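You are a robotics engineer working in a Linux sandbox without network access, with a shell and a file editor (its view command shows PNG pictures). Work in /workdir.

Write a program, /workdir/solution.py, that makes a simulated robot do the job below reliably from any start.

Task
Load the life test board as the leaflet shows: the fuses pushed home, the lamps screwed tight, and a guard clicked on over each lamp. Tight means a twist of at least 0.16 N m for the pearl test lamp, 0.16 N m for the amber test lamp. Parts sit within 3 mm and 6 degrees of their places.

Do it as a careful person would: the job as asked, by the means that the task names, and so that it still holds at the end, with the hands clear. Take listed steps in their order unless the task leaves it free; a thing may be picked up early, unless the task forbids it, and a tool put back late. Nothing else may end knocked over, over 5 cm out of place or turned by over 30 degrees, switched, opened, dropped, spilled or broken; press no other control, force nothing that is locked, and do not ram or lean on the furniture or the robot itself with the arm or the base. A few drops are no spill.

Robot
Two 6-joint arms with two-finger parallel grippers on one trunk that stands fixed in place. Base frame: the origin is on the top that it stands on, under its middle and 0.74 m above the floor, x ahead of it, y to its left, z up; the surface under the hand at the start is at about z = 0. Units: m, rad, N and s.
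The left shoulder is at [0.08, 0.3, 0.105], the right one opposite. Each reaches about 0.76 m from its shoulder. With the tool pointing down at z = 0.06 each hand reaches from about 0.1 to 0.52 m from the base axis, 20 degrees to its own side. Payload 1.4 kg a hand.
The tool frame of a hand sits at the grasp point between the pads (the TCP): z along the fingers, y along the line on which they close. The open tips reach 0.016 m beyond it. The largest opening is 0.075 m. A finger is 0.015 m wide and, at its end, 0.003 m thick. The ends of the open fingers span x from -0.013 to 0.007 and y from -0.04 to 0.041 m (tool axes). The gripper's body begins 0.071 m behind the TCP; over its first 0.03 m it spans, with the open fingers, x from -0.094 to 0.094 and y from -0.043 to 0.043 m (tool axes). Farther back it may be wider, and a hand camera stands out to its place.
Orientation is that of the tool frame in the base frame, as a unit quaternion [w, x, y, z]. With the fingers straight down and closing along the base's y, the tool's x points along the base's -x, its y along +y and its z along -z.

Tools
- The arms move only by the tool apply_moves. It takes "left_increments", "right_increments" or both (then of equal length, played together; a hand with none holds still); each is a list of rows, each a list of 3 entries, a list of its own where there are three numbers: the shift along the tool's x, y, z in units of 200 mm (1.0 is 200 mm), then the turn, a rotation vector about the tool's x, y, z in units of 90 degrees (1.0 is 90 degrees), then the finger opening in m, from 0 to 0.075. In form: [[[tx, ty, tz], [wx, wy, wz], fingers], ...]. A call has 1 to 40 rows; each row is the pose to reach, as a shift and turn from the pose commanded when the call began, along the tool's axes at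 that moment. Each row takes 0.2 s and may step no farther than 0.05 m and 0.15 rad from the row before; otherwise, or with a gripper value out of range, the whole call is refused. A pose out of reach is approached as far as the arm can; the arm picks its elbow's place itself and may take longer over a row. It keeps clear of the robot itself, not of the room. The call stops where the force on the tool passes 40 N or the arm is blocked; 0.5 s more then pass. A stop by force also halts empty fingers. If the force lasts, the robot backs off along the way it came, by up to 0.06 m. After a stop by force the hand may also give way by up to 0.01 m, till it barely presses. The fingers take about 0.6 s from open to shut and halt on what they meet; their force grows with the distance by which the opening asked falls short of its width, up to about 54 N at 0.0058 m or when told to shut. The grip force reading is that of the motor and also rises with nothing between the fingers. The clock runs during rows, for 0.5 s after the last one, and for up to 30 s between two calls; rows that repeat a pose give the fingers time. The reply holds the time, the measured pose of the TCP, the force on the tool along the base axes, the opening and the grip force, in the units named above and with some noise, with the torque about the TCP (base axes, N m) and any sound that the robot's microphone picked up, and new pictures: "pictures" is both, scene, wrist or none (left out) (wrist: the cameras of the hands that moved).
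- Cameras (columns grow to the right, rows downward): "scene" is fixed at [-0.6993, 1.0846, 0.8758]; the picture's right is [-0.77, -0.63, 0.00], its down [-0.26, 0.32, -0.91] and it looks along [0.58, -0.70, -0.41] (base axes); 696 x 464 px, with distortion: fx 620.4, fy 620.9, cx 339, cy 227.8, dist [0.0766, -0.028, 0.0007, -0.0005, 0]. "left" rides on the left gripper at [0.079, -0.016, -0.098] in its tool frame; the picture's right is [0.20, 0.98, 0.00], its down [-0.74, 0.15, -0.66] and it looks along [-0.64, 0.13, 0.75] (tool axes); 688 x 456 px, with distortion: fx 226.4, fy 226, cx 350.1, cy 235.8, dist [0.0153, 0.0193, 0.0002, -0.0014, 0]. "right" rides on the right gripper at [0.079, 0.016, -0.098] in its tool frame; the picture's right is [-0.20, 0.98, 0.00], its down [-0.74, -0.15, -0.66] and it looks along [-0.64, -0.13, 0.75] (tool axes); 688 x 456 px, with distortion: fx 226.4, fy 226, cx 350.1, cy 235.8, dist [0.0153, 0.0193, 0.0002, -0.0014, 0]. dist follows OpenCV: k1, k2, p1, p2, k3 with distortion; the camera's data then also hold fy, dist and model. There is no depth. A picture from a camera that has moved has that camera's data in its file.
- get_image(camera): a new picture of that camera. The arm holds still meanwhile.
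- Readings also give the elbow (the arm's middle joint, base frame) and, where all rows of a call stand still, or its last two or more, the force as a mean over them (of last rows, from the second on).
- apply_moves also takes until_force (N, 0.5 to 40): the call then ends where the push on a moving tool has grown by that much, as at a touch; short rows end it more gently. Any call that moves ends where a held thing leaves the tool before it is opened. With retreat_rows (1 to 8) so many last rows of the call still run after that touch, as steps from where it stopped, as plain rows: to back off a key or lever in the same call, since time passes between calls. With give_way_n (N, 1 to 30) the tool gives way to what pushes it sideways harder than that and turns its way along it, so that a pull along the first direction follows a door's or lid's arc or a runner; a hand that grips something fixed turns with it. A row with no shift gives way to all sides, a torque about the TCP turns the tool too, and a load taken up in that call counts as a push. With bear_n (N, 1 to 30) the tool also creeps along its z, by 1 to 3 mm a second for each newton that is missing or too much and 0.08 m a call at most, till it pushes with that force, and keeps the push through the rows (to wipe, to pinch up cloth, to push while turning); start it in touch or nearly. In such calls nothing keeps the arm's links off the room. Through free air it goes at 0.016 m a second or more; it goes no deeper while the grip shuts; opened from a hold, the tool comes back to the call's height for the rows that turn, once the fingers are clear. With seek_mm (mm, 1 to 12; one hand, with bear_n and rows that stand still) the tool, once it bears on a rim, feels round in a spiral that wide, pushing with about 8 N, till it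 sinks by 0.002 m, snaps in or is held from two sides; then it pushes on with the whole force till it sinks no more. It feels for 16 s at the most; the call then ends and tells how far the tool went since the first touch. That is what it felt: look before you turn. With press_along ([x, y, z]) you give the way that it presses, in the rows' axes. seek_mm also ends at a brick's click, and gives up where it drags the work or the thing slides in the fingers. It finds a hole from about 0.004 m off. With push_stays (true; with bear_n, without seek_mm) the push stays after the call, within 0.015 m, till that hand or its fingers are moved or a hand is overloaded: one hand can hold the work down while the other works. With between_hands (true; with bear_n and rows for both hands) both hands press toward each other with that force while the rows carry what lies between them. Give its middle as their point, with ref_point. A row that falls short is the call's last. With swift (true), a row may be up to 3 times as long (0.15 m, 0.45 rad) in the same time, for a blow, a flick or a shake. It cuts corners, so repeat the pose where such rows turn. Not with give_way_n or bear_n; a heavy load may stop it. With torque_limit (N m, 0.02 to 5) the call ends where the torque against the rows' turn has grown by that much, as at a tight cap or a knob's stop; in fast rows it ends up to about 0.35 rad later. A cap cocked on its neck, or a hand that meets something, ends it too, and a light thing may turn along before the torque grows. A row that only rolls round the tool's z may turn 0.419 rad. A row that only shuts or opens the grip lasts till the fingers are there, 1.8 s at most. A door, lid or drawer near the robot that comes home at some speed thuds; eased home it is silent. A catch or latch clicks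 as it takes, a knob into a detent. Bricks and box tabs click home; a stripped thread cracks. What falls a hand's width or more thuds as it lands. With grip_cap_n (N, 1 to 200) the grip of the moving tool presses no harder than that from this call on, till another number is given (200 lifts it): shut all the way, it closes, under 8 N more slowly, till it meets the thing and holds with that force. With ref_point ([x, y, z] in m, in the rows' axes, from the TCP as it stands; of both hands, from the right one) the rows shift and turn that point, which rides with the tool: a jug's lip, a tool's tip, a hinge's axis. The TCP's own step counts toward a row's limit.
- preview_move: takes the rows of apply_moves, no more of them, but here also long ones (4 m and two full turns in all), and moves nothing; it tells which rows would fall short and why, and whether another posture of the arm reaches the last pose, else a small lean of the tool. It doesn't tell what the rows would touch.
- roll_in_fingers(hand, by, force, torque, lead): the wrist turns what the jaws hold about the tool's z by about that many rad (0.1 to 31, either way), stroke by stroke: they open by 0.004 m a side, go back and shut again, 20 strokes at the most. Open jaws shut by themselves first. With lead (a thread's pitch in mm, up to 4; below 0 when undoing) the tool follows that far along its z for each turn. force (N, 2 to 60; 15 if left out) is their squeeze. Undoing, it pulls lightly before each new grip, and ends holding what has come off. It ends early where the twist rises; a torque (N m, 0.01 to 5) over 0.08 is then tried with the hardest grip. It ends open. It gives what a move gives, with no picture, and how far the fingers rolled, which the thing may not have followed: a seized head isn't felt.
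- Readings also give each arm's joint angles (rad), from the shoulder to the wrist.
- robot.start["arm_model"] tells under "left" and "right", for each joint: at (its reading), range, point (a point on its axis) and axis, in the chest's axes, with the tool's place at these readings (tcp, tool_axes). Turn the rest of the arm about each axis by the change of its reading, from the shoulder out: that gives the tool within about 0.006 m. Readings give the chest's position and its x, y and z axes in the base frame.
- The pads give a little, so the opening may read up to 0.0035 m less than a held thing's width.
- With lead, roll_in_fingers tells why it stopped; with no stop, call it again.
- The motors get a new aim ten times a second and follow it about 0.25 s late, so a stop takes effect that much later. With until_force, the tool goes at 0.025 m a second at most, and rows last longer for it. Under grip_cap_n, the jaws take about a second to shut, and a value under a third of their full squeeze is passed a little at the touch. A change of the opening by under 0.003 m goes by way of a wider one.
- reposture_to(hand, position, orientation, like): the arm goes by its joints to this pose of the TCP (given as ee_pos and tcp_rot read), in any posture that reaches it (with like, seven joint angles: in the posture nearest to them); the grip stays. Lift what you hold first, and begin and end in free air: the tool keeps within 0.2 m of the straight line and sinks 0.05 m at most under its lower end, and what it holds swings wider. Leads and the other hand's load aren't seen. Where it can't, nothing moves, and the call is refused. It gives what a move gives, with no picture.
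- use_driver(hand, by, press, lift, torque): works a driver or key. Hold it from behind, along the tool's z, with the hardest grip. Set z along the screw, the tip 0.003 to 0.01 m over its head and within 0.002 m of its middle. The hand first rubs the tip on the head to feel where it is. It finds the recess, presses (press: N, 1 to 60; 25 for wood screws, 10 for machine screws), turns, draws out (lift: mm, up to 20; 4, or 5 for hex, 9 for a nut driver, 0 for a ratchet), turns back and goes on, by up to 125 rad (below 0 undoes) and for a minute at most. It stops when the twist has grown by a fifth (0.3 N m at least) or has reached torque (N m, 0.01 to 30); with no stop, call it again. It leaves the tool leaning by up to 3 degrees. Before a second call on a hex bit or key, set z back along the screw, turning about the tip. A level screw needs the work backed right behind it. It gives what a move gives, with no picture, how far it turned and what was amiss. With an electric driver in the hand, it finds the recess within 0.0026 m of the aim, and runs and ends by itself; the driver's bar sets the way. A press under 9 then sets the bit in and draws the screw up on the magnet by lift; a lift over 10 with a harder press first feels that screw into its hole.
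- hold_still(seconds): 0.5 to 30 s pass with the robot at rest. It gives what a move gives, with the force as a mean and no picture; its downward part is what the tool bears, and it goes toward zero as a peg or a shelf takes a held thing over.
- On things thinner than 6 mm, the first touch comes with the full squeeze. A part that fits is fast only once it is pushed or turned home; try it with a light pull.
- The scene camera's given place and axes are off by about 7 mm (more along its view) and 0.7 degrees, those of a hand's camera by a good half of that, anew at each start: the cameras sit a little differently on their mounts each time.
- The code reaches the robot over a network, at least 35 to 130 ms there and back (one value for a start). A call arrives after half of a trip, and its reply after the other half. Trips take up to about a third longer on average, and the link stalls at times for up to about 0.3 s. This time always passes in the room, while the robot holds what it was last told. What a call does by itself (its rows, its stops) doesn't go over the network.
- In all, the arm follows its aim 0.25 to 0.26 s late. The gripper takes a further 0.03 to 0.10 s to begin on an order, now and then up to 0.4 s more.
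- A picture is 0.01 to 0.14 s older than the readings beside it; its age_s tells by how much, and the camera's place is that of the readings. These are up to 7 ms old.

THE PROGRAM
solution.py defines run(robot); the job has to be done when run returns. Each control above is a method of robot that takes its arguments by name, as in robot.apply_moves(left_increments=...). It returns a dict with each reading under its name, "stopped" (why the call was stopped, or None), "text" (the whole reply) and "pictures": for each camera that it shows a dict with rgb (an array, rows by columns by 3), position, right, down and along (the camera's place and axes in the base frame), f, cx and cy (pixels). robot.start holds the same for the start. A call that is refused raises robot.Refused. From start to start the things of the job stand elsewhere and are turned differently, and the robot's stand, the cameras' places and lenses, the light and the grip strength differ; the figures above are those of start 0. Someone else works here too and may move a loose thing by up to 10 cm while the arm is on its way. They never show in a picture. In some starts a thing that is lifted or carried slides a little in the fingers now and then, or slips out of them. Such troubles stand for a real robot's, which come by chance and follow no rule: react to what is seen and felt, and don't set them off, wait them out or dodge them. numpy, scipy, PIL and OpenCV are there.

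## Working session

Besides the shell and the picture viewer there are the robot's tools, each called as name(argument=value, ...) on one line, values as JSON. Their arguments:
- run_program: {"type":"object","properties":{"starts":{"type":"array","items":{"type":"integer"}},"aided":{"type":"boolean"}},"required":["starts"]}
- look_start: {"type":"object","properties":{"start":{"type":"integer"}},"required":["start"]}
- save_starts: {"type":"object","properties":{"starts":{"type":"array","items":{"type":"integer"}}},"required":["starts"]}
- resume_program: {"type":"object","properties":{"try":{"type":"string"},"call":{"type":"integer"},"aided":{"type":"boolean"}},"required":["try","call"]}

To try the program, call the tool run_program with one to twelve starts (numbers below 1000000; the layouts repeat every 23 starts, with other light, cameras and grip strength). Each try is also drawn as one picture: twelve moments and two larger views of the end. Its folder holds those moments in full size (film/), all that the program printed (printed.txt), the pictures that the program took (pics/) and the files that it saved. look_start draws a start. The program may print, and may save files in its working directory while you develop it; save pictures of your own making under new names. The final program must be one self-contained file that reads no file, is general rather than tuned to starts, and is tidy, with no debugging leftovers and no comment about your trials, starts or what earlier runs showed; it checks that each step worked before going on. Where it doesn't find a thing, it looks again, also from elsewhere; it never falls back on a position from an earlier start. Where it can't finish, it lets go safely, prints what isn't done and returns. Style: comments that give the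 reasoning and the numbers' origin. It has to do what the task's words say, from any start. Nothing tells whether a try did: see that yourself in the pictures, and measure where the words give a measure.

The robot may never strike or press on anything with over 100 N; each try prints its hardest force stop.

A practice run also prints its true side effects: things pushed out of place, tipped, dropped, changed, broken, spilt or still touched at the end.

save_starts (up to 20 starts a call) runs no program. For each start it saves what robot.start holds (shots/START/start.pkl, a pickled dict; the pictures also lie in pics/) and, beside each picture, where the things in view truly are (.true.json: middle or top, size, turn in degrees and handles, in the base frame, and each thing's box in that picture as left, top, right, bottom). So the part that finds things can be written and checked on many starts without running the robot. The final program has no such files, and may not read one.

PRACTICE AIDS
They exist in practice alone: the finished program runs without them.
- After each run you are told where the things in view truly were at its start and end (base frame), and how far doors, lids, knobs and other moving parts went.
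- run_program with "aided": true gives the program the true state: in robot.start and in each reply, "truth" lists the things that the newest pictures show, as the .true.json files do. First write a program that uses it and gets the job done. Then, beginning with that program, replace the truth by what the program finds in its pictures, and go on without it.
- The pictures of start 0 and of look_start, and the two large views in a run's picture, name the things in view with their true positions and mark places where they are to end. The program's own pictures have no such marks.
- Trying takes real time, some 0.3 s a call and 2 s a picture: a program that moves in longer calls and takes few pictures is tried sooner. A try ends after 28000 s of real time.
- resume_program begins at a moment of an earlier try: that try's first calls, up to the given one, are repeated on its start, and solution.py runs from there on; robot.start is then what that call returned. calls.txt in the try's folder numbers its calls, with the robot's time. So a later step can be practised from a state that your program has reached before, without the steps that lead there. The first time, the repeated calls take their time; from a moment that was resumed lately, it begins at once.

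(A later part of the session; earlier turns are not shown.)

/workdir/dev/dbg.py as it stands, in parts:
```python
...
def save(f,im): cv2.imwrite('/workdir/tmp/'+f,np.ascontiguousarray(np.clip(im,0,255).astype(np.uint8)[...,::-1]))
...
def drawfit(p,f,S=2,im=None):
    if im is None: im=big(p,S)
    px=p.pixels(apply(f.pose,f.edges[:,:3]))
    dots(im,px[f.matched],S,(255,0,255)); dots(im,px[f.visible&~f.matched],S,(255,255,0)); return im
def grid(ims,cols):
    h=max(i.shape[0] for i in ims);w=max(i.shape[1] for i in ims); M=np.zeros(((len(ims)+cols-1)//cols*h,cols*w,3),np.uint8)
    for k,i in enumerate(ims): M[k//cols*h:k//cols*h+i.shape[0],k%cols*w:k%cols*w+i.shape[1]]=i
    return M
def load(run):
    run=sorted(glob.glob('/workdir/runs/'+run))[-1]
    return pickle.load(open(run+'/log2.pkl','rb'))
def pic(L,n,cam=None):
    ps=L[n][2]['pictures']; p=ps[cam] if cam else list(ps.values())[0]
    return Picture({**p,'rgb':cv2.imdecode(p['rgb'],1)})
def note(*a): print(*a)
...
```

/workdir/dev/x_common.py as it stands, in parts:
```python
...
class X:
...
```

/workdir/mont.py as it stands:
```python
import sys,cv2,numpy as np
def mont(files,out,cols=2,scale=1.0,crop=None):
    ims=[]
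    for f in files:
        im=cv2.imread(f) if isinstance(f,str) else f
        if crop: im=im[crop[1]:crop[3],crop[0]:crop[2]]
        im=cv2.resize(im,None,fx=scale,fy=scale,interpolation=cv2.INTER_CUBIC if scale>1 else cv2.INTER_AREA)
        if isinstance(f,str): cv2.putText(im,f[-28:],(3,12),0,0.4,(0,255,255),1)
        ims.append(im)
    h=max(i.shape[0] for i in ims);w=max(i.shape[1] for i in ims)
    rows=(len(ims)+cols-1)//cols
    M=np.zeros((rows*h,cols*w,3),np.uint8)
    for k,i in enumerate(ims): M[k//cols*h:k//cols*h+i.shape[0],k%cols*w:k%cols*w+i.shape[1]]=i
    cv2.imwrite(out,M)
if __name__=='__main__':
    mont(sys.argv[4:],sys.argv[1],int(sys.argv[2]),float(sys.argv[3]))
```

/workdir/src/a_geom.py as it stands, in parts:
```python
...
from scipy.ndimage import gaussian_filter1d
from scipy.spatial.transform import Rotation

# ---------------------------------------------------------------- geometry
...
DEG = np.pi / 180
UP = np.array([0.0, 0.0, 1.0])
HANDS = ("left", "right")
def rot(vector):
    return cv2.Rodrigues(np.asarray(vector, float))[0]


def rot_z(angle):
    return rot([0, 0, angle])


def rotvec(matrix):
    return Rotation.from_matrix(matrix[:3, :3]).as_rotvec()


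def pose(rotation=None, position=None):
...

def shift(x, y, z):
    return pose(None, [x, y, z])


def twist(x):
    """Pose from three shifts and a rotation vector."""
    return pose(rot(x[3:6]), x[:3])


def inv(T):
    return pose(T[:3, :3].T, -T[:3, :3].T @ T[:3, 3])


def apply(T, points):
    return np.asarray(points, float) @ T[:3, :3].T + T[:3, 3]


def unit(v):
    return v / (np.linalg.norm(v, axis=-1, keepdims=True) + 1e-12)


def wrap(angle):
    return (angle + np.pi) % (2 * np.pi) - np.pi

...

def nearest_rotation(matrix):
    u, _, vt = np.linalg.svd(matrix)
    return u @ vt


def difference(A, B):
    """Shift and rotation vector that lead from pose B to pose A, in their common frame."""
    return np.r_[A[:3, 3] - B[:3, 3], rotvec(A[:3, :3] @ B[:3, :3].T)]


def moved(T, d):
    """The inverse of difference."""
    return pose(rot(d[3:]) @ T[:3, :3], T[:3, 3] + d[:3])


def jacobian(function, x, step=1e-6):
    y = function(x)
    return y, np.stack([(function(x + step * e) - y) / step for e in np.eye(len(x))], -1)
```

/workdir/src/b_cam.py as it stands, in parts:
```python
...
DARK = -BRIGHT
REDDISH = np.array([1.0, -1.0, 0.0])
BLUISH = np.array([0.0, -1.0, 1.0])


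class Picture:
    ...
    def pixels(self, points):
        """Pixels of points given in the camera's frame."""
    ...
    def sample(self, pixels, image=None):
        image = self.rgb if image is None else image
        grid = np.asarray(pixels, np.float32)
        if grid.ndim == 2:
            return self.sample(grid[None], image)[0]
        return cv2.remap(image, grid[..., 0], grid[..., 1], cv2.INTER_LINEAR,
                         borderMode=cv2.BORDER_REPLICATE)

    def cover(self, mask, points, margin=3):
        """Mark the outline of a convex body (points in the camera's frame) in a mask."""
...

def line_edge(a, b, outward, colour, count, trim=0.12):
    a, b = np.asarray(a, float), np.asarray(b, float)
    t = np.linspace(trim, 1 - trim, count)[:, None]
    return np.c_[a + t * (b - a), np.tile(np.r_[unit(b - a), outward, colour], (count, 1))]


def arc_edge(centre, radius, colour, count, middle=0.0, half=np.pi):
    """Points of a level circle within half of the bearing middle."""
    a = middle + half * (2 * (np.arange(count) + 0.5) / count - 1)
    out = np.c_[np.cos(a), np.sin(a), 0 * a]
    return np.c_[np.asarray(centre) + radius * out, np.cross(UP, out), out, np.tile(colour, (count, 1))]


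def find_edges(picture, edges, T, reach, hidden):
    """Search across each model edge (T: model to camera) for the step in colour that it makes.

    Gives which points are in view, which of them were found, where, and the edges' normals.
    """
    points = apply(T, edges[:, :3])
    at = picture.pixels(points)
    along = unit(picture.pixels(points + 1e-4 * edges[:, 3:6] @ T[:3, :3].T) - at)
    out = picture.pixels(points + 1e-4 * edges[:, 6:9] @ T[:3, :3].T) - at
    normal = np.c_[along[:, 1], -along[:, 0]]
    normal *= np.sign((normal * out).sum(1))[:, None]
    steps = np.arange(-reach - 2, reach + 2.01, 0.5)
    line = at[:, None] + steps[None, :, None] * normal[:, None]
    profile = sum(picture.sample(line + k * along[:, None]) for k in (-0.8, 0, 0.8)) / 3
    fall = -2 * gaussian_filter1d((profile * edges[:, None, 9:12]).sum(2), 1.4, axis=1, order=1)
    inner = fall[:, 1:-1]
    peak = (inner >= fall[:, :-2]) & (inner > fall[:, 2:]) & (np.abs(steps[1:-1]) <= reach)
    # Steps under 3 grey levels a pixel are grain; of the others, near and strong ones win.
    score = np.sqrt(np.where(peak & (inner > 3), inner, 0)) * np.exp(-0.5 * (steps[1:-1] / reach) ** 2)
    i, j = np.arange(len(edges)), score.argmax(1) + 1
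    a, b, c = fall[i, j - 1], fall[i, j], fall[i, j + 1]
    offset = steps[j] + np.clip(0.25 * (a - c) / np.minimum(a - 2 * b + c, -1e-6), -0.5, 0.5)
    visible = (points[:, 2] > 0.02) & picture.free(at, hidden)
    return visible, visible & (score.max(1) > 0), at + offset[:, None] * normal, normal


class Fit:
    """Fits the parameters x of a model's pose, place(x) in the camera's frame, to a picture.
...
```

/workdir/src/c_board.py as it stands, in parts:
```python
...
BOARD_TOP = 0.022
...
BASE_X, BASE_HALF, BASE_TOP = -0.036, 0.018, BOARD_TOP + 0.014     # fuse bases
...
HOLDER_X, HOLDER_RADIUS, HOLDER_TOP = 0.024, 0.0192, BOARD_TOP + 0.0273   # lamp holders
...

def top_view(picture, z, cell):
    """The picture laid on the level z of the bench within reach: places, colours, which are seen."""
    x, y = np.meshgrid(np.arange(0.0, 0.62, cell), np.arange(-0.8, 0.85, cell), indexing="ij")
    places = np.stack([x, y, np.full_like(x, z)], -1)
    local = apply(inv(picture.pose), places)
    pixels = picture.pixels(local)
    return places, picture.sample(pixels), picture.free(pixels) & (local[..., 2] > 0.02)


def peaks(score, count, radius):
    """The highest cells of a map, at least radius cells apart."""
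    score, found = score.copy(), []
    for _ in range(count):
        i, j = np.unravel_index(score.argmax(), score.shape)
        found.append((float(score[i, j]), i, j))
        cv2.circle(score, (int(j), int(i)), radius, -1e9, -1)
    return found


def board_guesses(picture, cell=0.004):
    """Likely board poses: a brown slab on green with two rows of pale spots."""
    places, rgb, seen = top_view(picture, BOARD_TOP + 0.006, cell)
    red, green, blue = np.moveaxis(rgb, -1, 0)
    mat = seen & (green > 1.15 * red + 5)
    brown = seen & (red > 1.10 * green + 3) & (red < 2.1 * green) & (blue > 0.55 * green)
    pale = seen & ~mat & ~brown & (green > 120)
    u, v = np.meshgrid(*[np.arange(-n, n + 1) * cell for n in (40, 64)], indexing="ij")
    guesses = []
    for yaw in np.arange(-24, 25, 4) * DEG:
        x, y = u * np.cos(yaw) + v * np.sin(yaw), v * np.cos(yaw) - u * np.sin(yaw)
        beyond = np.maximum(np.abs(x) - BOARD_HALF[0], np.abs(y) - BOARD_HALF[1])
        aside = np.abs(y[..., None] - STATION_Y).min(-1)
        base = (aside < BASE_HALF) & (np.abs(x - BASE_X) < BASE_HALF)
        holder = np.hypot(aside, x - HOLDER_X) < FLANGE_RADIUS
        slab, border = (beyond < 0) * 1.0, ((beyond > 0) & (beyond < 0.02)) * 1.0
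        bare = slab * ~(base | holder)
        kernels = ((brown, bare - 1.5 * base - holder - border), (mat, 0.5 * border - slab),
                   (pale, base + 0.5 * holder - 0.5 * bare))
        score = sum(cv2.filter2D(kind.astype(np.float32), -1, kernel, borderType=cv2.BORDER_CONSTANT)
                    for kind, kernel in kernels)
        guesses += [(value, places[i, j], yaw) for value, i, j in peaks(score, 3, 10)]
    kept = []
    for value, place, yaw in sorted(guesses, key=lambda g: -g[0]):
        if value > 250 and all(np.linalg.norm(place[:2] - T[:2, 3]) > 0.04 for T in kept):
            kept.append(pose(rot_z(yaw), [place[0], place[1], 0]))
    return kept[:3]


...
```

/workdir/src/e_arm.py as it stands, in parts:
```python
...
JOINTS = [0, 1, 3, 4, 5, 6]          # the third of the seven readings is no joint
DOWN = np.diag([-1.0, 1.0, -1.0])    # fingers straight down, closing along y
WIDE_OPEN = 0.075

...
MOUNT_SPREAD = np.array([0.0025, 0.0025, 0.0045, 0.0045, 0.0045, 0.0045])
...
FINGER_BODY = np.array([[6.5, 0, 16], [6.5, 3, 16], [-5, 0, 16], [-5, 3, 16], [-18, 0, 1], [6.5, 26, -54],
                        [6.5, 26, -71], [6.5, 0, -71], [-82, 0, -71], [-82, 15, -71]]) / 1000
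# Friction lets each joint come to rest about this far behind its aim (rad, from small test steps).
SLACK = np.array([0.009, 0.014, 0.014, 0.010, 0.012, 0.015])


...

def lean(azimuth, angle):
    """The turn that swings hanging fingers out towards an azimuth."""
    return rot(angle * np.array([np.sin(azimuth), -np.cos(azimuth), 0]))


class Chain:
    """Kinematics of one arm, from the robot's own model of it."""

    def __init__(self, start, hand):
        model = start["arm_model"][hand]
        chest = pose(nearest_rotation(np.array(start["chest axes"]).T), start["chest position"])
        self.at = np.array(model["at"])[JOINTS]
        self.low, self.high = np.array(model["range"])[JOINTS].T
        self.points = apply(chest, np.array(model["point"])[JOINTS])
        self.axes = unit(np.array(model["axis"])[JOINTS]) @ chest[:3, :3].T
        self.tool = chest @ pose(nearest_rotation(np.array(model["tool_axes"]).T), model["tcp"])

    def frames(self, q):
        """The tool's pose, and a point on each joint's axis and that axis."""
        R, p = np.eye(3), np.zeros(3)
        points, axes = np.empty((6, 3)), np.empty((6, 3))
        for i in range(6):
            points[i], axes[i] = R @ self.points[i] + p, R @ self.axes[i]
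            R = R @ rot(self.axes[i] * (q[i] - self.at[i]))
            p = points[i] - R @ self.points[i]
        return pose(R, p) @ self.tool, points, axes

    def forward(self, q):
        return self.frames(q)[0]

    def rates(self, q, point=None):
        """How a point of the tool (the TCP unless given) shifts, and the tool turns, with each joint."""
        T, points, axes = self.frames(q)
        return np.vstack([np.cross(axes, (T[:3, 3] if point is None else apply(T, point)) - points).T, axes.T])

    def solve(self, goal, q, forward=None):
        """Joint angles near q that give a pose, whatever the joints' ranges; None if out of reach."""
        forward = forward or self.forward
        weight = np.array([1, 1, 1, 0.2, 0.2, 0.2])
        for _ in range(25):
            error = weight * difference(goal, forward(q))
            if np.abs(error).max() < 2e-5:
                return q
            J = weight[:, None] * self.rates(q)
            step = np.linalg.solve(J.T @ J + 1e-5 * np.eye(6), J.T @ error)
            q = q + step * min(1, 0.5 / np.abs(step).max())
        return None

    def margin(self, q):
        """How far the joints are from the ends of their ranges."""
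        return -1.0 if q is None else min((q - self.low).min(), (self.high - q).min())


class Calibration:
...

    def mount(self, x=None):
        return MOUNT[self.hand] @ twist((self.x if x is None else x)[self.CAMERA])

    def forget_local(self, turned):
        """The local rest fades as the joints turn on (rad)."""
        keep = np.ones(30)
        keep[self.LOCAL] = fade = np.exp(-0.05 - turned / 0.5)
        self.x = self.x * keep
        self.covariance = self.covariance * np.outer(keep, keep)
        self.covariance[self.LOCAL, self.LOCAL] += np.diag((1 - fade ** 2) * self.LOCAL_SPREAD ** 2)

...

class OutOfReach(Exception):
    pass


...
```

View /workdir/tmp/a.png

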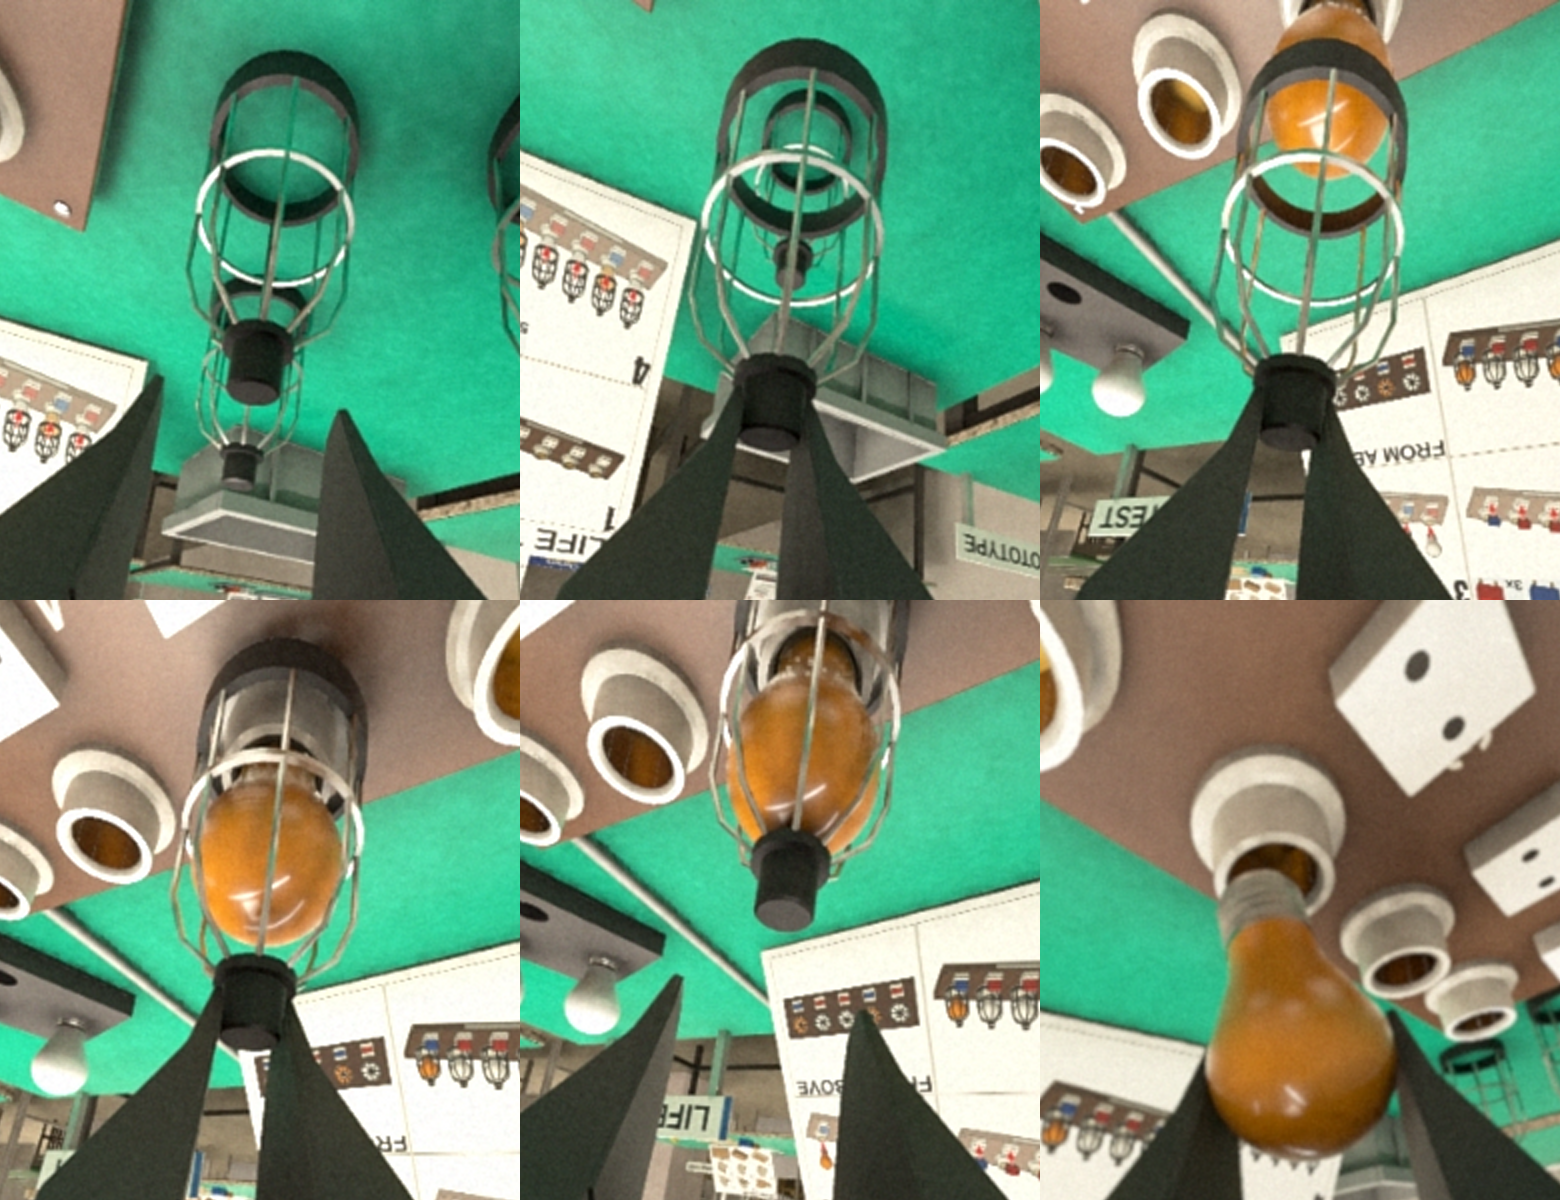

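View /workdir/tmp/b.png

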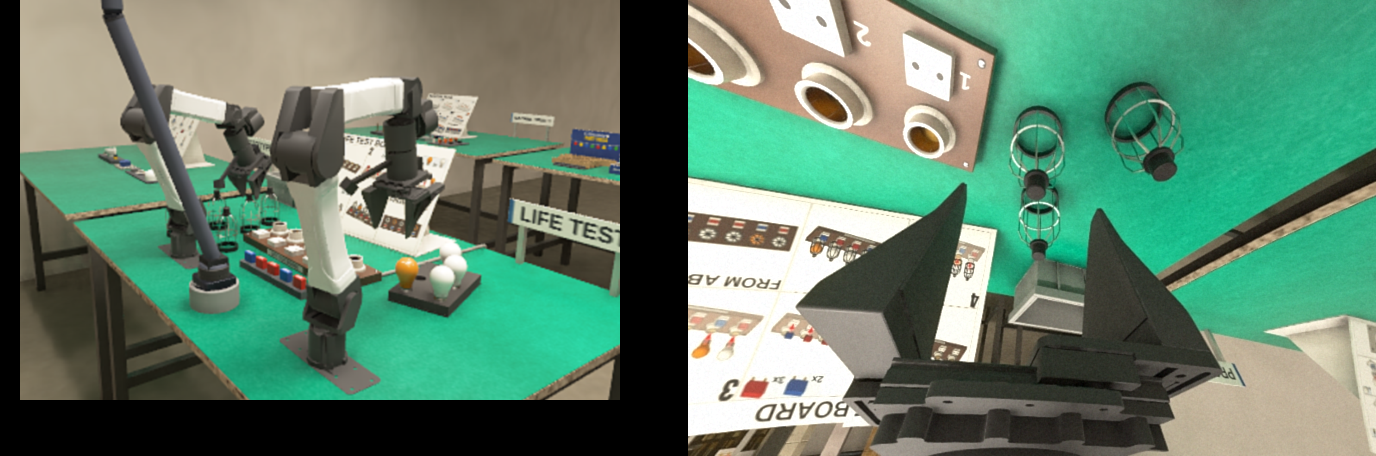

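```bash
cd /workdir && python3 - <<'E'
s=open('src/b_cam.py').read()
s=s.replace('''BLUISH = np.array([0.0, -1.0, 1.0])
''','''BLUISH = np.array([0.0, -1.0, 1.0])
ANY_STEP = np.zeros(3)     # for shiny metal, which may be lighter or darker than its background
''')
s=s.replace('''    fall = -2 * gaussian_filter1d((profile * edges[:, None, 9:12]).sum(2), 1.4, axis=1, order=1)
''','''    slope, colour = -2 * gaussian_filter1d(profile, 1.4, axis=1, order=1), edges[:, None, 9:12]
    fall = np.where(colour.any(2), (slope * colour).sum(2), np.abs(slope).mean(2))
''')
open('src/b_cam.py','w').write(s)
E
cat > dev/ba_parts.py <<'E'
exec(open('/workdir/dev/dbg.py').read())
from scipy.optimize import least_squares
def crease(eye,points,tangents,a,b,colour):
    view=eye-points
    keep=((view*a).sum(1)>0)!=((view*b).sum(1)>0)
    return np.c_[points,tangents+0*points,a+b+0*points,np.tile(colour,(len(points),1))],keep
def rim(eye,r,z,up,out,colour,n):
    e=arc_edge([0,0,z],r,colour,n); return crease(eye,e[:,:3],e[:,3:6],up*UP,out*e[:,6:9],colour)
def flank(eye,a,b,colour,n):
    t=np.linspace(.15,.85,n); r=a[0]+t*(b[0]-a[0]); z=a[1]+t*(b[1]-a[1]); s=(b[0]-a[0])/(b[1]-a[1])
    c=(r-s*(z-eye[2]))/np.hypot(*eye[:2]); keep=np.tile(np.abs(c)<.95,2)
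    ang=np.arctan2(eye[1],eye[0])+np.r_[np.arccos(c.clip(-1,1)),-np.arccos(c.clip(-1,1))]
    out=np.c_[np.cos(ang),np.sin(ang),0*ang]; p=out*np.tile(r,2)[:,None]+np.tile(z,2)[:,None]*UP; nrm=unit(out-s*UP)
    return np.c_[p,unit(np.cross(nrm,p-eye)),nrm,np.tile(colour,(2*n,1))],keep
def ball(eye,c,r,colour,n):
    d=np.linalg.norm(eye-c); w=(eye-c)/d; u=unit(np.cross(w,[.01,.02,1])); v=np.cross(w,u); a=np.arange(n)[:,None]*2*np.pi/n
    nrm=w*r/d+np.sqrt(1-(r/d)**2)*(u*np.cos(a)+v*np.sin(a))
    return np.c_[c+r*nrm,unit(np.cross(nrm,w)),nrm,np.tile(colour,(n,1))],nrm[:,2]>-.35
def join(l): return np.vstack([e for e,k in l]),np.concatenate([k for e,k in l])
def guard(eye,p,k):
    ro,ri,h,rk,rd,zd0,zd1,zt=p*1e-3
    return join([rim(eye,ro,0,-1,1,DARK,32),rim(eye,ro,h,1,1,DARK,32),rim(eye,ri,0,-1,-1,DARK,24),rim(eye,ri,h,1,-1,DARK,24),
       rim(eye,rk,zt,1,1,DARK,20),rim(eye,rd,zd0,-1,1,DARK,20),flank(eye,(rk,zd1+.004),(rk,zt),DARK,3),flank(eye,(ro,0),(ro,h),DARK,2),flank(eye,(rd,zd0),(rd,zd1),DARK,1)])
def lamp(eye,p,k):
    R,zc,rc,z0,r0,r1,r2,r3,r4=p*1e-3; col=[1,0,-1] if 'amber' in k else [.6,0,.4]; c=zc*UP
    e,keep=join([flank(eye,(rc,.006),(rc,.022),ANY_STEP,5),rim(eye,r0,z0,-1,1,ANY_STEP,20),flank(eye,(r1,.026),(r2,.035),col,3),flank(eye,(r2,.035),(r3,.044),col,3),flank(eye,(r3,.044),(r4,.053),col,3)])
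    keep&=np.linalg.norm(np.cross(unit(e[:,:3]-eye),c-eye),axis=1)>R
    return join([(e,keep),ball(eye,c,R,col,40)])
def fuse(eye,p,k):
    a,b,z0,z1=p*1e-3; col=REDDISH if 'red' in k else BLUISH; half=np.array([a,b,(z1-z0)/2]); c=UP*(z0+z1)/2; I=np.eye(3); l=[]
    for i in range(3):
        for s in (1,-1):
            for t in (1,-1):
                u,v=s*I[(i+1)%3],t*I[(i+2)%3]; n=(4,7,6)[i]
                l.append(crease(eye,c+(u+v+np.linspace(-.7,.7,n)[:,None]*I[i])*half,I[i],u,v,col))
    return join(l)
def samples(key,half):
    for run in sys.argv[2:]:
        L,N=load(run); rd=dict(L[0][2])
        for n,name,o in N:
            if name!='look' or n<7: continue
            p=None
            for t in o['truth'] or []:
                if key in t['name'] and 'hold' not in t['name'] and t['tilt']<2:
                    P=pose(rot_z((t['yaw']+90)*DEG),np.array(t['centre'])-half*UP)
                    loc=apply(inv(o['pose']),t['centre'])
                    if np.linalg.norm(loc)<.26 and loc[2]>.07:
                        if p is None:
                            p=pic(L,n); p.pose=o['pose']; view=inv(o['pose'])@o['tool']
                            for side in (1,-1): p.cover(p.hidden,apply(view,(FINGER_BODY+[0,o['opening']/2,0])*[1,side,1]),1)
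                        yield p,P,t['name'],n
fn,key,half,p0={'g':(guard,'guard',.057,[29.5,26,10,9,12,96,100,114]),'l':(lamp,'lamp',.044,[24.5,63.5,13,3,12,13.5,15,18.5,22]),'f':(fuse,'fuse',.018,[7,15,12,36])}[sys.argv[1]]
par=np.array(p0,float); S=list(samples(key,half)); spread=np.array([.002,.002,.001,.01,.01,.02])
for it in range(3):
    obs=[];ims=[]
    for p,P,k,n in S:
        C=inv(p.pose)@P
        eo=lambda e:(lambda E,K:E[K])(*fn(e,par,k))
        f=Fit(p,eo,lambda x:C@twist(x),spread,(8,5,3,3))
        if f.count<25 or f.share<.5: continue
        eye=inv(f.pose)[:3,3]; E,K=fn(eye,par,k); _,found,at,nr=find_edges(p,E,f.pose,3,None); K&=found
        obs.append((p,C,f.x,eye,K,at[K],nr[K],k))
        if it==2:
            c=(p.pixels(apply(f.pose,[0,0,half]))*2).astype(int).clip(150,[1226,762]); ims.append(drawfit(p,f)[c[1]-150:c[1]+150,c[0]-110:c[0]+110])
    A=np.diag(np.ones(len(par))/9.); b=-A@(par-p0)
    for p,C,x,eye,K,at,nr,k in obs:
        r,J=jacobian(lambda v:((p.pixels(apply(C@twist(v[:6]),fn(eye,v[6:],k)[0][K,:3]))-at)*nr).sum(1),np.r_[x,par])
        w=1/(1+r**2)**2; H=J.T@(J*w[:,None]); g=-J.T@(w*r); H[:6,:6]+=np.diag(spread**-2.); g[:6]-=x/spread**2
        Hi=np.linalg.inv(H[:6,:6]); A+=H[6:,6:]-H[6:,:6]@Hi@H[:6,6:]; b+=g[6:]-H[6:,:6]@Hi@g[:6]
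    par=par+np.linalg.solve(A,b); print(len(S),len(obs),par.round(2))
print(np.sqrt(np.diag(np.linalg.inv(A))).round(2)); X=np.array([o[2] for o in obs])*1e3; print(X.mean(0),X.std(0))
save('a.png',grid(ims[::max(1,len(ims)//12)][:12],6))
E
for k in f l g; do python3 dev/ba_parts.py $k 009_start1 010_start4; cp tmp/a.png tmp/a_$k.png; done; python3 mont.py tmp/a.png 1 1 tmp/a_l.png tmp/a_g.png
```

```text
89 30 [ 6.55 14.45 13.5  36.73]
89 39 [ 6.48 14.39 13.43 36.73]
89 39 [ 6.47 14.38 13.41 36.74]
[0.04 0.06 0.42 0.36]
[ 0.4014 -0.1469 -0.0258 -0.2718  0.1152 -1.1089] [0.3777 0.3362 0.3607 1.4321 2.6391 6.192 ]
47 24 [23.81 64.54 12.66  4.97 11.53 12.76 14.19 17.27 21.34]
47 28 [23.68 64.7  12.55  5.53 11.42 12.5  13.99 17.   20.94]
47 27 [23.65 64.82 12.52  5.55 11.32 12.42 13.92 16.88 20.75]
[0.08 0.39 0.09 0.91 0.28 0.17 0.19 0.25 0.28]
[-0.0742 -0.8411 -0.0233 -1.1904  0.2613 -0.0042] [1.0836 1.8047 0.7224 4.1333 5.7421 0.0358]
22 16 [ 29.21  26.09  10.81   8.83  11.83  94.53 100.   113.54]
22 16 [ 29.14  26.11  11.1    8.81  11.8   94.25 100.   113.56]
22 16 [ 29.12  26.1   11.19   8.81  11.8   94.16 100.   113.57]
[0.08 0.09 0.22 0.07 0.08 0.22 3.   0.2 ]
[ 0.4576  0.5712  0.1607  2.9618 -3.0427 -0.0001] [0.772  0.549  0.4684 3.9753 3.8734 0.0017]
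```

View /workdir/tmp/a.png

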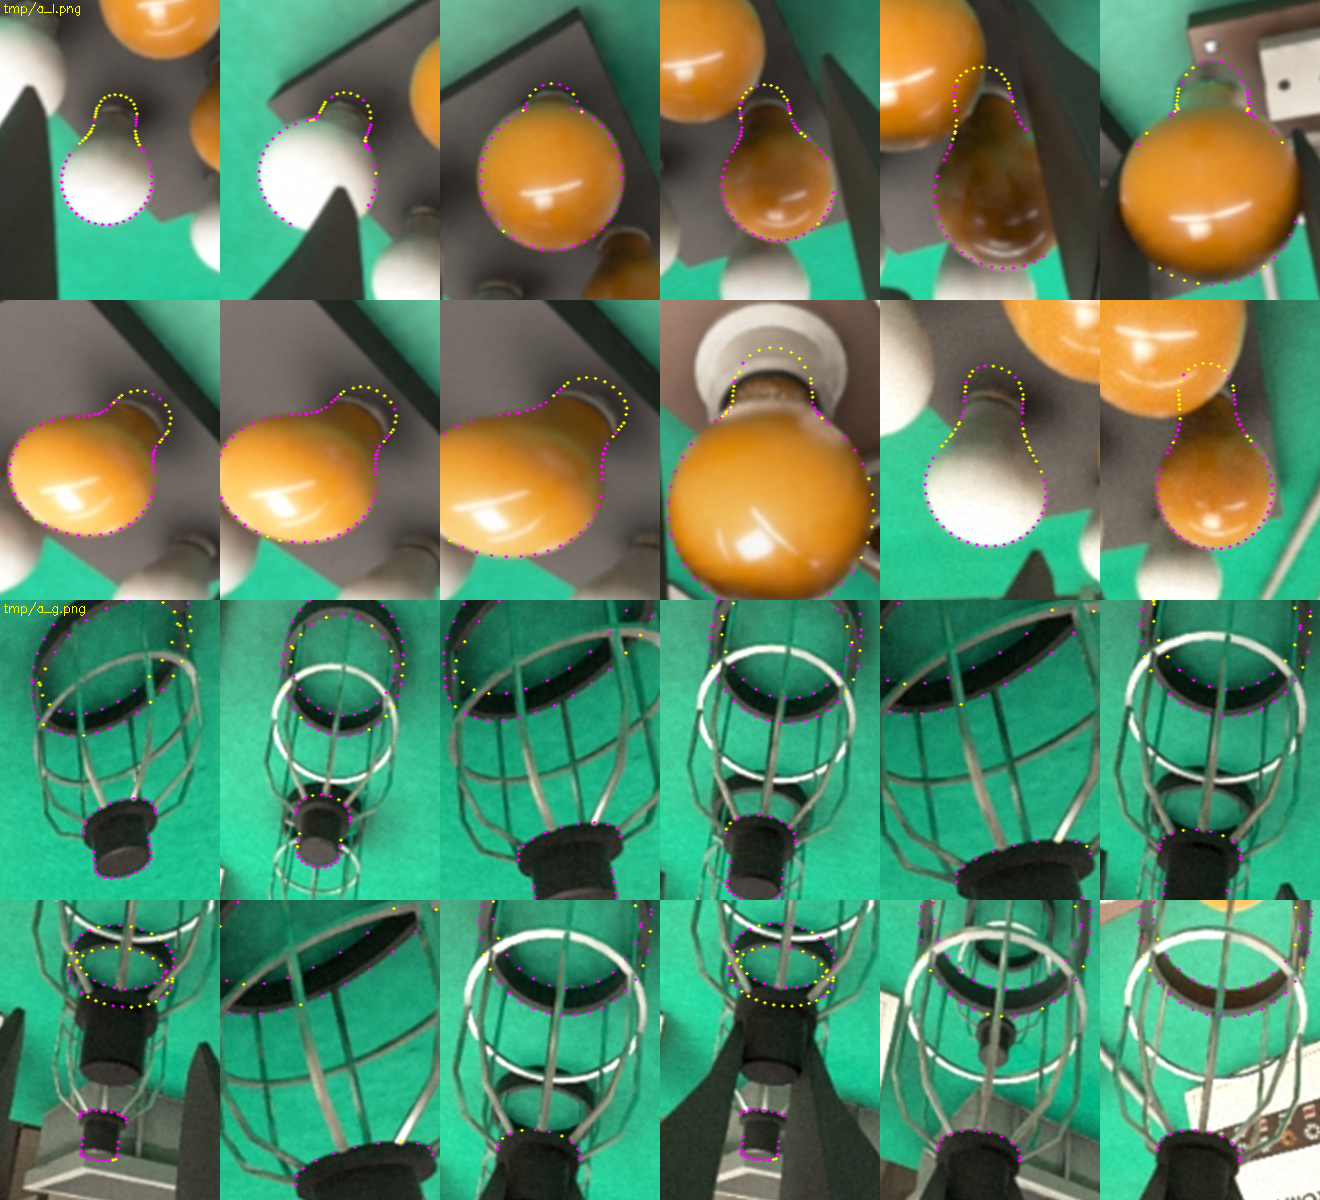

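```bash
cd /workdir && cp -r src tmp/src_old && python3 - <<'E'
s=open('src/a_geom.py').read()
s=s.replace('''from scipy.spatial.transform import Rotation
''','''from scipy.sparse.csgraph import dijkstra
from scipy.spatial.transform import Rotation
''')
s=s.replace('''def rot_z(angle):
    return rot([0, 0, angle])


''','')
s=s.replace('''def shift(x, y, z):
    return pose(None, [x, y, z])
''','''def shift(x, y, z):
    """A shift as a pose; arrays give a stack of poses."""
    position = np.stack(np.broadcast_arrays(x, y, z), -1)
    T = np.tile(np.eye(4), position.shape[:-1] + (1, 1))
    T[..., :3, 3] = position
    return T


def turn(axis, angle):
    """A turn about the axis "x", "y" or "z" as a pose; an array gives a stack of poses."""
    i, j = {"x": (1, 2), "y": (2, 0), "z": (0, 1)}[axis]
    T = np.tile(np.eye(4), np.shape(angle) + (1, 1))
    T[..., i, i] = T[..., j, j] = np.cos(angle)
    T[..., j, i] = np.sin(angle)
    T[..., i, j] = -T[..., j, i]
    return T


def about(point, T):
    """The motion T with its turn taken about a point."""
    return shift(*point) @ T @ shift(*-np.asarray(point))
''')
s=s.replace('''def apply(T, points):
    return np.asarray(points, float) @ T[:3, :3].T + T[:3, 3]
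''','''def apply(T, points):
    """Points moved by a pose, or by each of a stack of poses."""
    points = np.asarray(points, float)
    position = T[..., None, :3, 3] if points.ndim > 1 else T[..., :3, 3]
    return points @ np.swapaxes(T[..., :3, :3], -1, -2) + position


def norm(v):
    return np.linalg.norm(v, axis=-1)
''')
s=s.replace('''def nearest_rotation''','''def tilt_of(T):
    return np.arccos(np.clip(T[2, 2], -1, 1))


def nearest_rotation''')
open('src/a_geom.py','w').write(s)

s=open('src/c_board.py').read()
s=s.replace("kept.append(pose(rot_z(yaw), [place[0], place[1], 0]))",'kept.append(shift(place[0], place[1], 0) @ turn("z", yaw))')
i=s.index('def top_view'); j=s.index('def board_guesses')
tv=s[i:j]; s=s[:i]+s[j:]
s=s.replace('''    mat = seen & (green > 1.15 * red + 5)
''','''    mat = seen & is_colour(rgb, "green")
''')
open('src/c_board.py','w').write(s)

s=open('src/b_cam.py').read()
s=s.replace('''def line_edge(''','''def is_colour(rgb, name):
    """Colour classes by ratios, wide enough for shade and for the cameras' colour casts."""
    red, green, blue = np.moveaxis(rgb, -1, 0)
    if name == "red":
        return (red > 1.8 * green + 10) & (blue > 0.6 * green)
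    if name == "blue":
        return (blue > 1.2 * green + 8) & (blue > 1.4 * red + 8)
    if name == "amber":
        return (red > 1.12 * green + 5) & (green > 1.45 * blue + 5)
    if name == "pearl":
        return (rgb.min(-1) > 0.68 * rgb.max(-1)) & (green > 125)
    if name == "green":
        return (green > 1.3 * red + 15) & (green > blue)
    return (rgb.max(-1) < 110) & (np.abs(green - red) < 30)     # black


'''+tv+'''def line_edge(''',1)
s=s.replace('''def find_edges(''','''def crease_edge(eye, points, tangent, a, b, colour):
    """A crease between faces with the normals a and b is an outline where just one faces the eye."""
    edges = np.hstack(np.broadcast_arrays(points, tangent, a + b, colour))
    return edges[(((eye - points) * a).sum(1) > 0) != (((eye - points) * b).sum(1) > 0)]


def rim_edge(eye, radius, z, up, out, colour, count):
    """Outline at the upper or lower (up: 1, -1), outer or inner (out: 1, -1) rim of a tube."""
    arc = arc_edge(z * UP, radius, colour, count)
    return crease_edge(eye, arc[:, :3], arc[:, 3:6], up * UP, out * arc[:, 6:9], colour)


def cone_edge(eye, low, high, colour, count):
    """Outline on both flanks of a cone about the z axis between two (radius, z)."""
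    radius, z = np.tile(np.linspace(low, high, 2 * count + 1)[1::2].T, 2)
    slope = (high[0] - low[0]) / (high[1] - low[1])
    cosine = (radius - slope * (z - eye[2])) / (norm(eye[:2]) + 1e-9)
    a = np.arctan2(eye[1], eye[0]) + np.repeat([1, -1], count) * np.arccos(np.clip(cosine, -1, 1))
    out = np.c_[np.cos(a), np.sin(a), 0 * a]
    points, normal = radius[:, None] * out + z[:, None] * UP, unit(out - slope * UP)
    edges = np.hstack(np.broadcast_arrays(points, unit(np.cross(normal, points - eye)), normal, colour))
    return edges[np.abs(cosine) < 0.95]


def ball_edge(eye, centre, radius, colour, count):
    towards, sine = unit(eye - centre), min(radius / norm(eye - centre), 0.99)
    u, a = unit(np.cross(towards, [0.01, 0.02, 1])), np.arange(count)[:, None] * 2 * np.pi / count
    normal = sine * towards + np.sqrt(1 - sine ** 2) * (u * np.cos(a) + np.cross(towards, u) * np.sin(a))
    return np.hstack(np.broadcast_arrays(centre + radius * normal, unit(np.cross(normal, towards)), normal, colour))


def find_edges(''',1)
open('src/b_cam.py','w').write(s)
E
cat > src/d_parts.py <<'E'
# ---------------------------------------------------------------- the parts
# A part's frame lies at its foot, with z up its axis. Sizes are fitted to close-up pictures.
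# For keeping clear, a body is a few solids: boxes (pose, half sizes) rounded off by a radius.

DOWN = turn("y", np.pi)    # fingers straight down, closing along y, the camera on the robot's side


def solid(T, z_low, z_high, half_x=0.0, half_y=0.0, radius=0.0):
    return T @ shift(0, 0, (z_low + z_high) / 2), np.array([half_x, half_y, (z_high - z_low) / 2]), radius


class Part:
    """Each kind of part states:

    name, and COLOURS at stations 1 to 5 as the leaflet shows them;
    REST_Z, the height of its foot where it is laid out, and FREE_RISE, the lift that frees it there;
    SEAT, its foot's x and z on the board, and SEAT_RISE, the lift that frees it there;
    GRIP_Z, the height at which it is held, and GRIP_AHEAD, how far that lies beyond the TCP;
    YAWS and TILTS of the tool about that point, and BALLS (z, radius) that enclose it in the hand.
    """

    YAWS = np.arange(-180, 180, 15) * DEG

    def __init__(self, colour, T):
        self.colour, self.pose = colour, T
        self.rise = self.FREE_RISE
        self.station = None      # the station that it stands on
        self.done = False
        self.quality = 0.0       # of the sighting that gave its pose
        self.evidence = 0.0      # of all sightings

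    def __str__(self):
        return f"{self.colour} {self.name}"

    @property
    def grip_point(self):
        return apply(self.pose, self.GRIP_Z * UP)

    def grasp(self, yaw, tilt):
        """The tool's pose in the part's frame; the pads' middle lies 2 mm off the TCP."""
        return shift(0, 0, self.GRIP_Z) @ turn("z", yaw) @ turn("y", -tilt) @ DOWN @ shift(0.002, 0, -self.GRIP_AHEAD)

    def fit(self, picture, T, spread, reaches=(8, 5, 3, 2), start=None, bare=False):
        """Fit near the pose T. bare: out of its rack or holder, so that its foot shows too."""
        local = inv(picture.pose) @ T
        return Fit(picture, lambda eye: self.edges(eye, bare), lambda x: local @ about(self.GRIP_Z * UP, twist(x)),
                   spread, reaches, start)

    def is_shown(self, picture, fit):
        """Whether a fit is this part: most of its outline is there, and its colour within."""
        edges = fit.edges[fit.visible]
        if fit.count < self.FEWEST_POINTS or fit.share < 0.55:
            return False
        within = picture.pixels(apply(fit.pose, self.within(edges)))
        return is_colour(picture.sample(within), self.colour).mean() > 0.5

    def within(self, edges):
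        return (edges[:, :3] + self.GRIP_Z * UP) / 2


class Fuse(Part):
    name, COLOURS = "fuse", ("red", "blue", "red", "red", "blue")
    REST_Z, FREE_RISE = 0.005, 0.016
    SEAT, SEAT_RISE = (BASE_X, BASE_TOP - 0.012), 0.015      # its pins are 12 mm long
    GRIP_Z, GRIP_AHEAD = 0.027, 0.007
    YAWS, TILTS = np.array([0, 90, -90, 180]) * DEG, np.array([0, 10, 20]) * DEG
    BALLS = ((0.009, 0.011), (0.024, 0.017))
    FEWEST_POINTS = 16

    def width(self, grasp):
        return 0.030 if abs(grasp[1, 1]) > 0.7 else 0.014

    def opening(self, grasp):
        """Lengthwise, the fingers have to go down the 18 mm gaps between the fuses."""
        return 0.041 if abs(grasp[1, 1]) > 0.7 else 0.032

    def solids(self):
        return [solid(self.pose, 0, 0.036, 0.007, 0.015)]

    def edges(self, eye, bare):
        colour = REDDISH if self.colour == "red" else BLUISH
        centre, half, axes = 0.0248 * UP, np.array([0.0065, 0.0144, 0.0117]), np.eye(3)
        edges = []
        for i, count in enumerate((4, 7, 6)):
            for s, t in ((1, 1), (1, -1), (-1, 1), (-1, -1)):
                a, b = s * axes[i - 1], t * axes[i - 2]
                points = centre + (a + b + np.linspace(-0.7, 0.7, count)[:, None] * axes[i]) * half
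                edges.append(crease_edge(eye, points, axes[i], a, b, colour))
        return np.vstack(edges)

    @classmethod
    def guesses(cls, picture, cell=0.003):
        places, rgb, seen = top_view(picture, cls.REST_Z + 0.025, cell)
        for colour in ("red", "blue"):
            score = cv2.GaussianBlur((seen & is_colour(rgb, colour)).astype(np.float32), None, 0.009 / cell)
            for _, i, j in peaks(score, 7, 9, 0.3):
                at = shift(*places[i, j, :2], cls.REST_Z)
                yield colour, [at @ turn("z", yaw * DEG) for yaw in (0, 25, -25, 55, -55, 90)]


class Lamp(Part):
    name, COLOURS = "lamp", ("pearl", "amber", "pearl", "pearl", "amber")
    REST_Z, FREE_RISE = 0.005, 0.024
    SEAT, SEAT_RISE = (HOLDER_X, HOLDER_TOP - 0.0173), 0.021    # where it meets the thread
    GRIP_Z, GRIP_AHEAD = 0.064, 0.002                           # the bulb's middle
    TILTS = np.arange(0, 41, 8) * DEG
    BALLS = ((0.011, 0.014), (0.035, 0.016), (0.064, 0.0245))
    FEWEST_POINTS = 18

    def width(self, grasp):
        return 0.049

    def opening(self, grasp):
        return 0.068

    def solids(self):
        return [solid(self.pose, 0.012, 0.05, radius=0.015), solid(self.pose, 0.06, 0.064, radius=0.0245)]

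    def edges(self, eye, bare):
        # Amber glass mirrors its surroundings at the very rim, so its colour ends a little early.
        colour, radius = ([1, 0, -1], 0.0237) if self.colour == "amber" else ([0.6, 0, 0.4], 0.0242)
        centre = self.GRIP_Z * UP
        neck = ((0.0125, 0.026), (0.014, 0.035), (0.017, 0.044), (0.021, 0.053))[0 if bare else 2:]
        edges = [cone_edge(eye, low, high, colour, 3) for low, high in zip(neck, neck[1:])]
        if bare:
            edges.append(cone_edge(eye, (0.0126, 0.006), (0.0126, 0.022), ANY_STEP, 5))
            edges.append(rim_edge(eye, 0.0114, 0.005, -1, 1, ANY_STEP, 24))
        edges = np.vstack(edges)
        behind_bulb = norm(np.cross(unit(edges[:, :3] - eye), centre - eye)) < radius
        bulb = ball_edge(eye, centre, radius, colour, 40)
        return np.vstack([edges[~behind_bulb], bulb[bulb[:, 8] > -0.35]])

    @classmethod
    def guesses(cls, picture, cell=0.004):
        places, rgb, seen = top_view(picture, cls.REST_Z + cls.GRIP_Z, cell)
        for colour in ("pearl", "amber"):
            mask = (seen & is_colour(rgb, colour)).astype(np.float32)
            score = cv2.GaussianBlur(mask, None, 0.012 / cell) - 0.7 * cv2.GaussianBlur(mask, None, 0.035 / cell)
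            for _, i, j in peaks(score, 14, 10, 0.33):
                at = shift(*places[i, j, :2], cls.REST_Z)
                away = unit(places[i, j] - picture.pose[:3, 3]) * [1, 1, 0]
                yield colour, [shift(*s * away) @ at for s in (0, 0.02, -0.02)]


class Guard(Part):
    name, COLOURS = "guard", ("black",) * 5
    REST_Z, FREE_RISE = 0.0, 0.010
    SEAT, SEAT_RISE = (HOLDER_X, BOARD_TOP), 0.093      # its ring has to pass the bulb's top
    GRIP_Z, GRIP_AHEAD = 0.1085, 0.008                  # the fingertips hold the knob, clear of its flange
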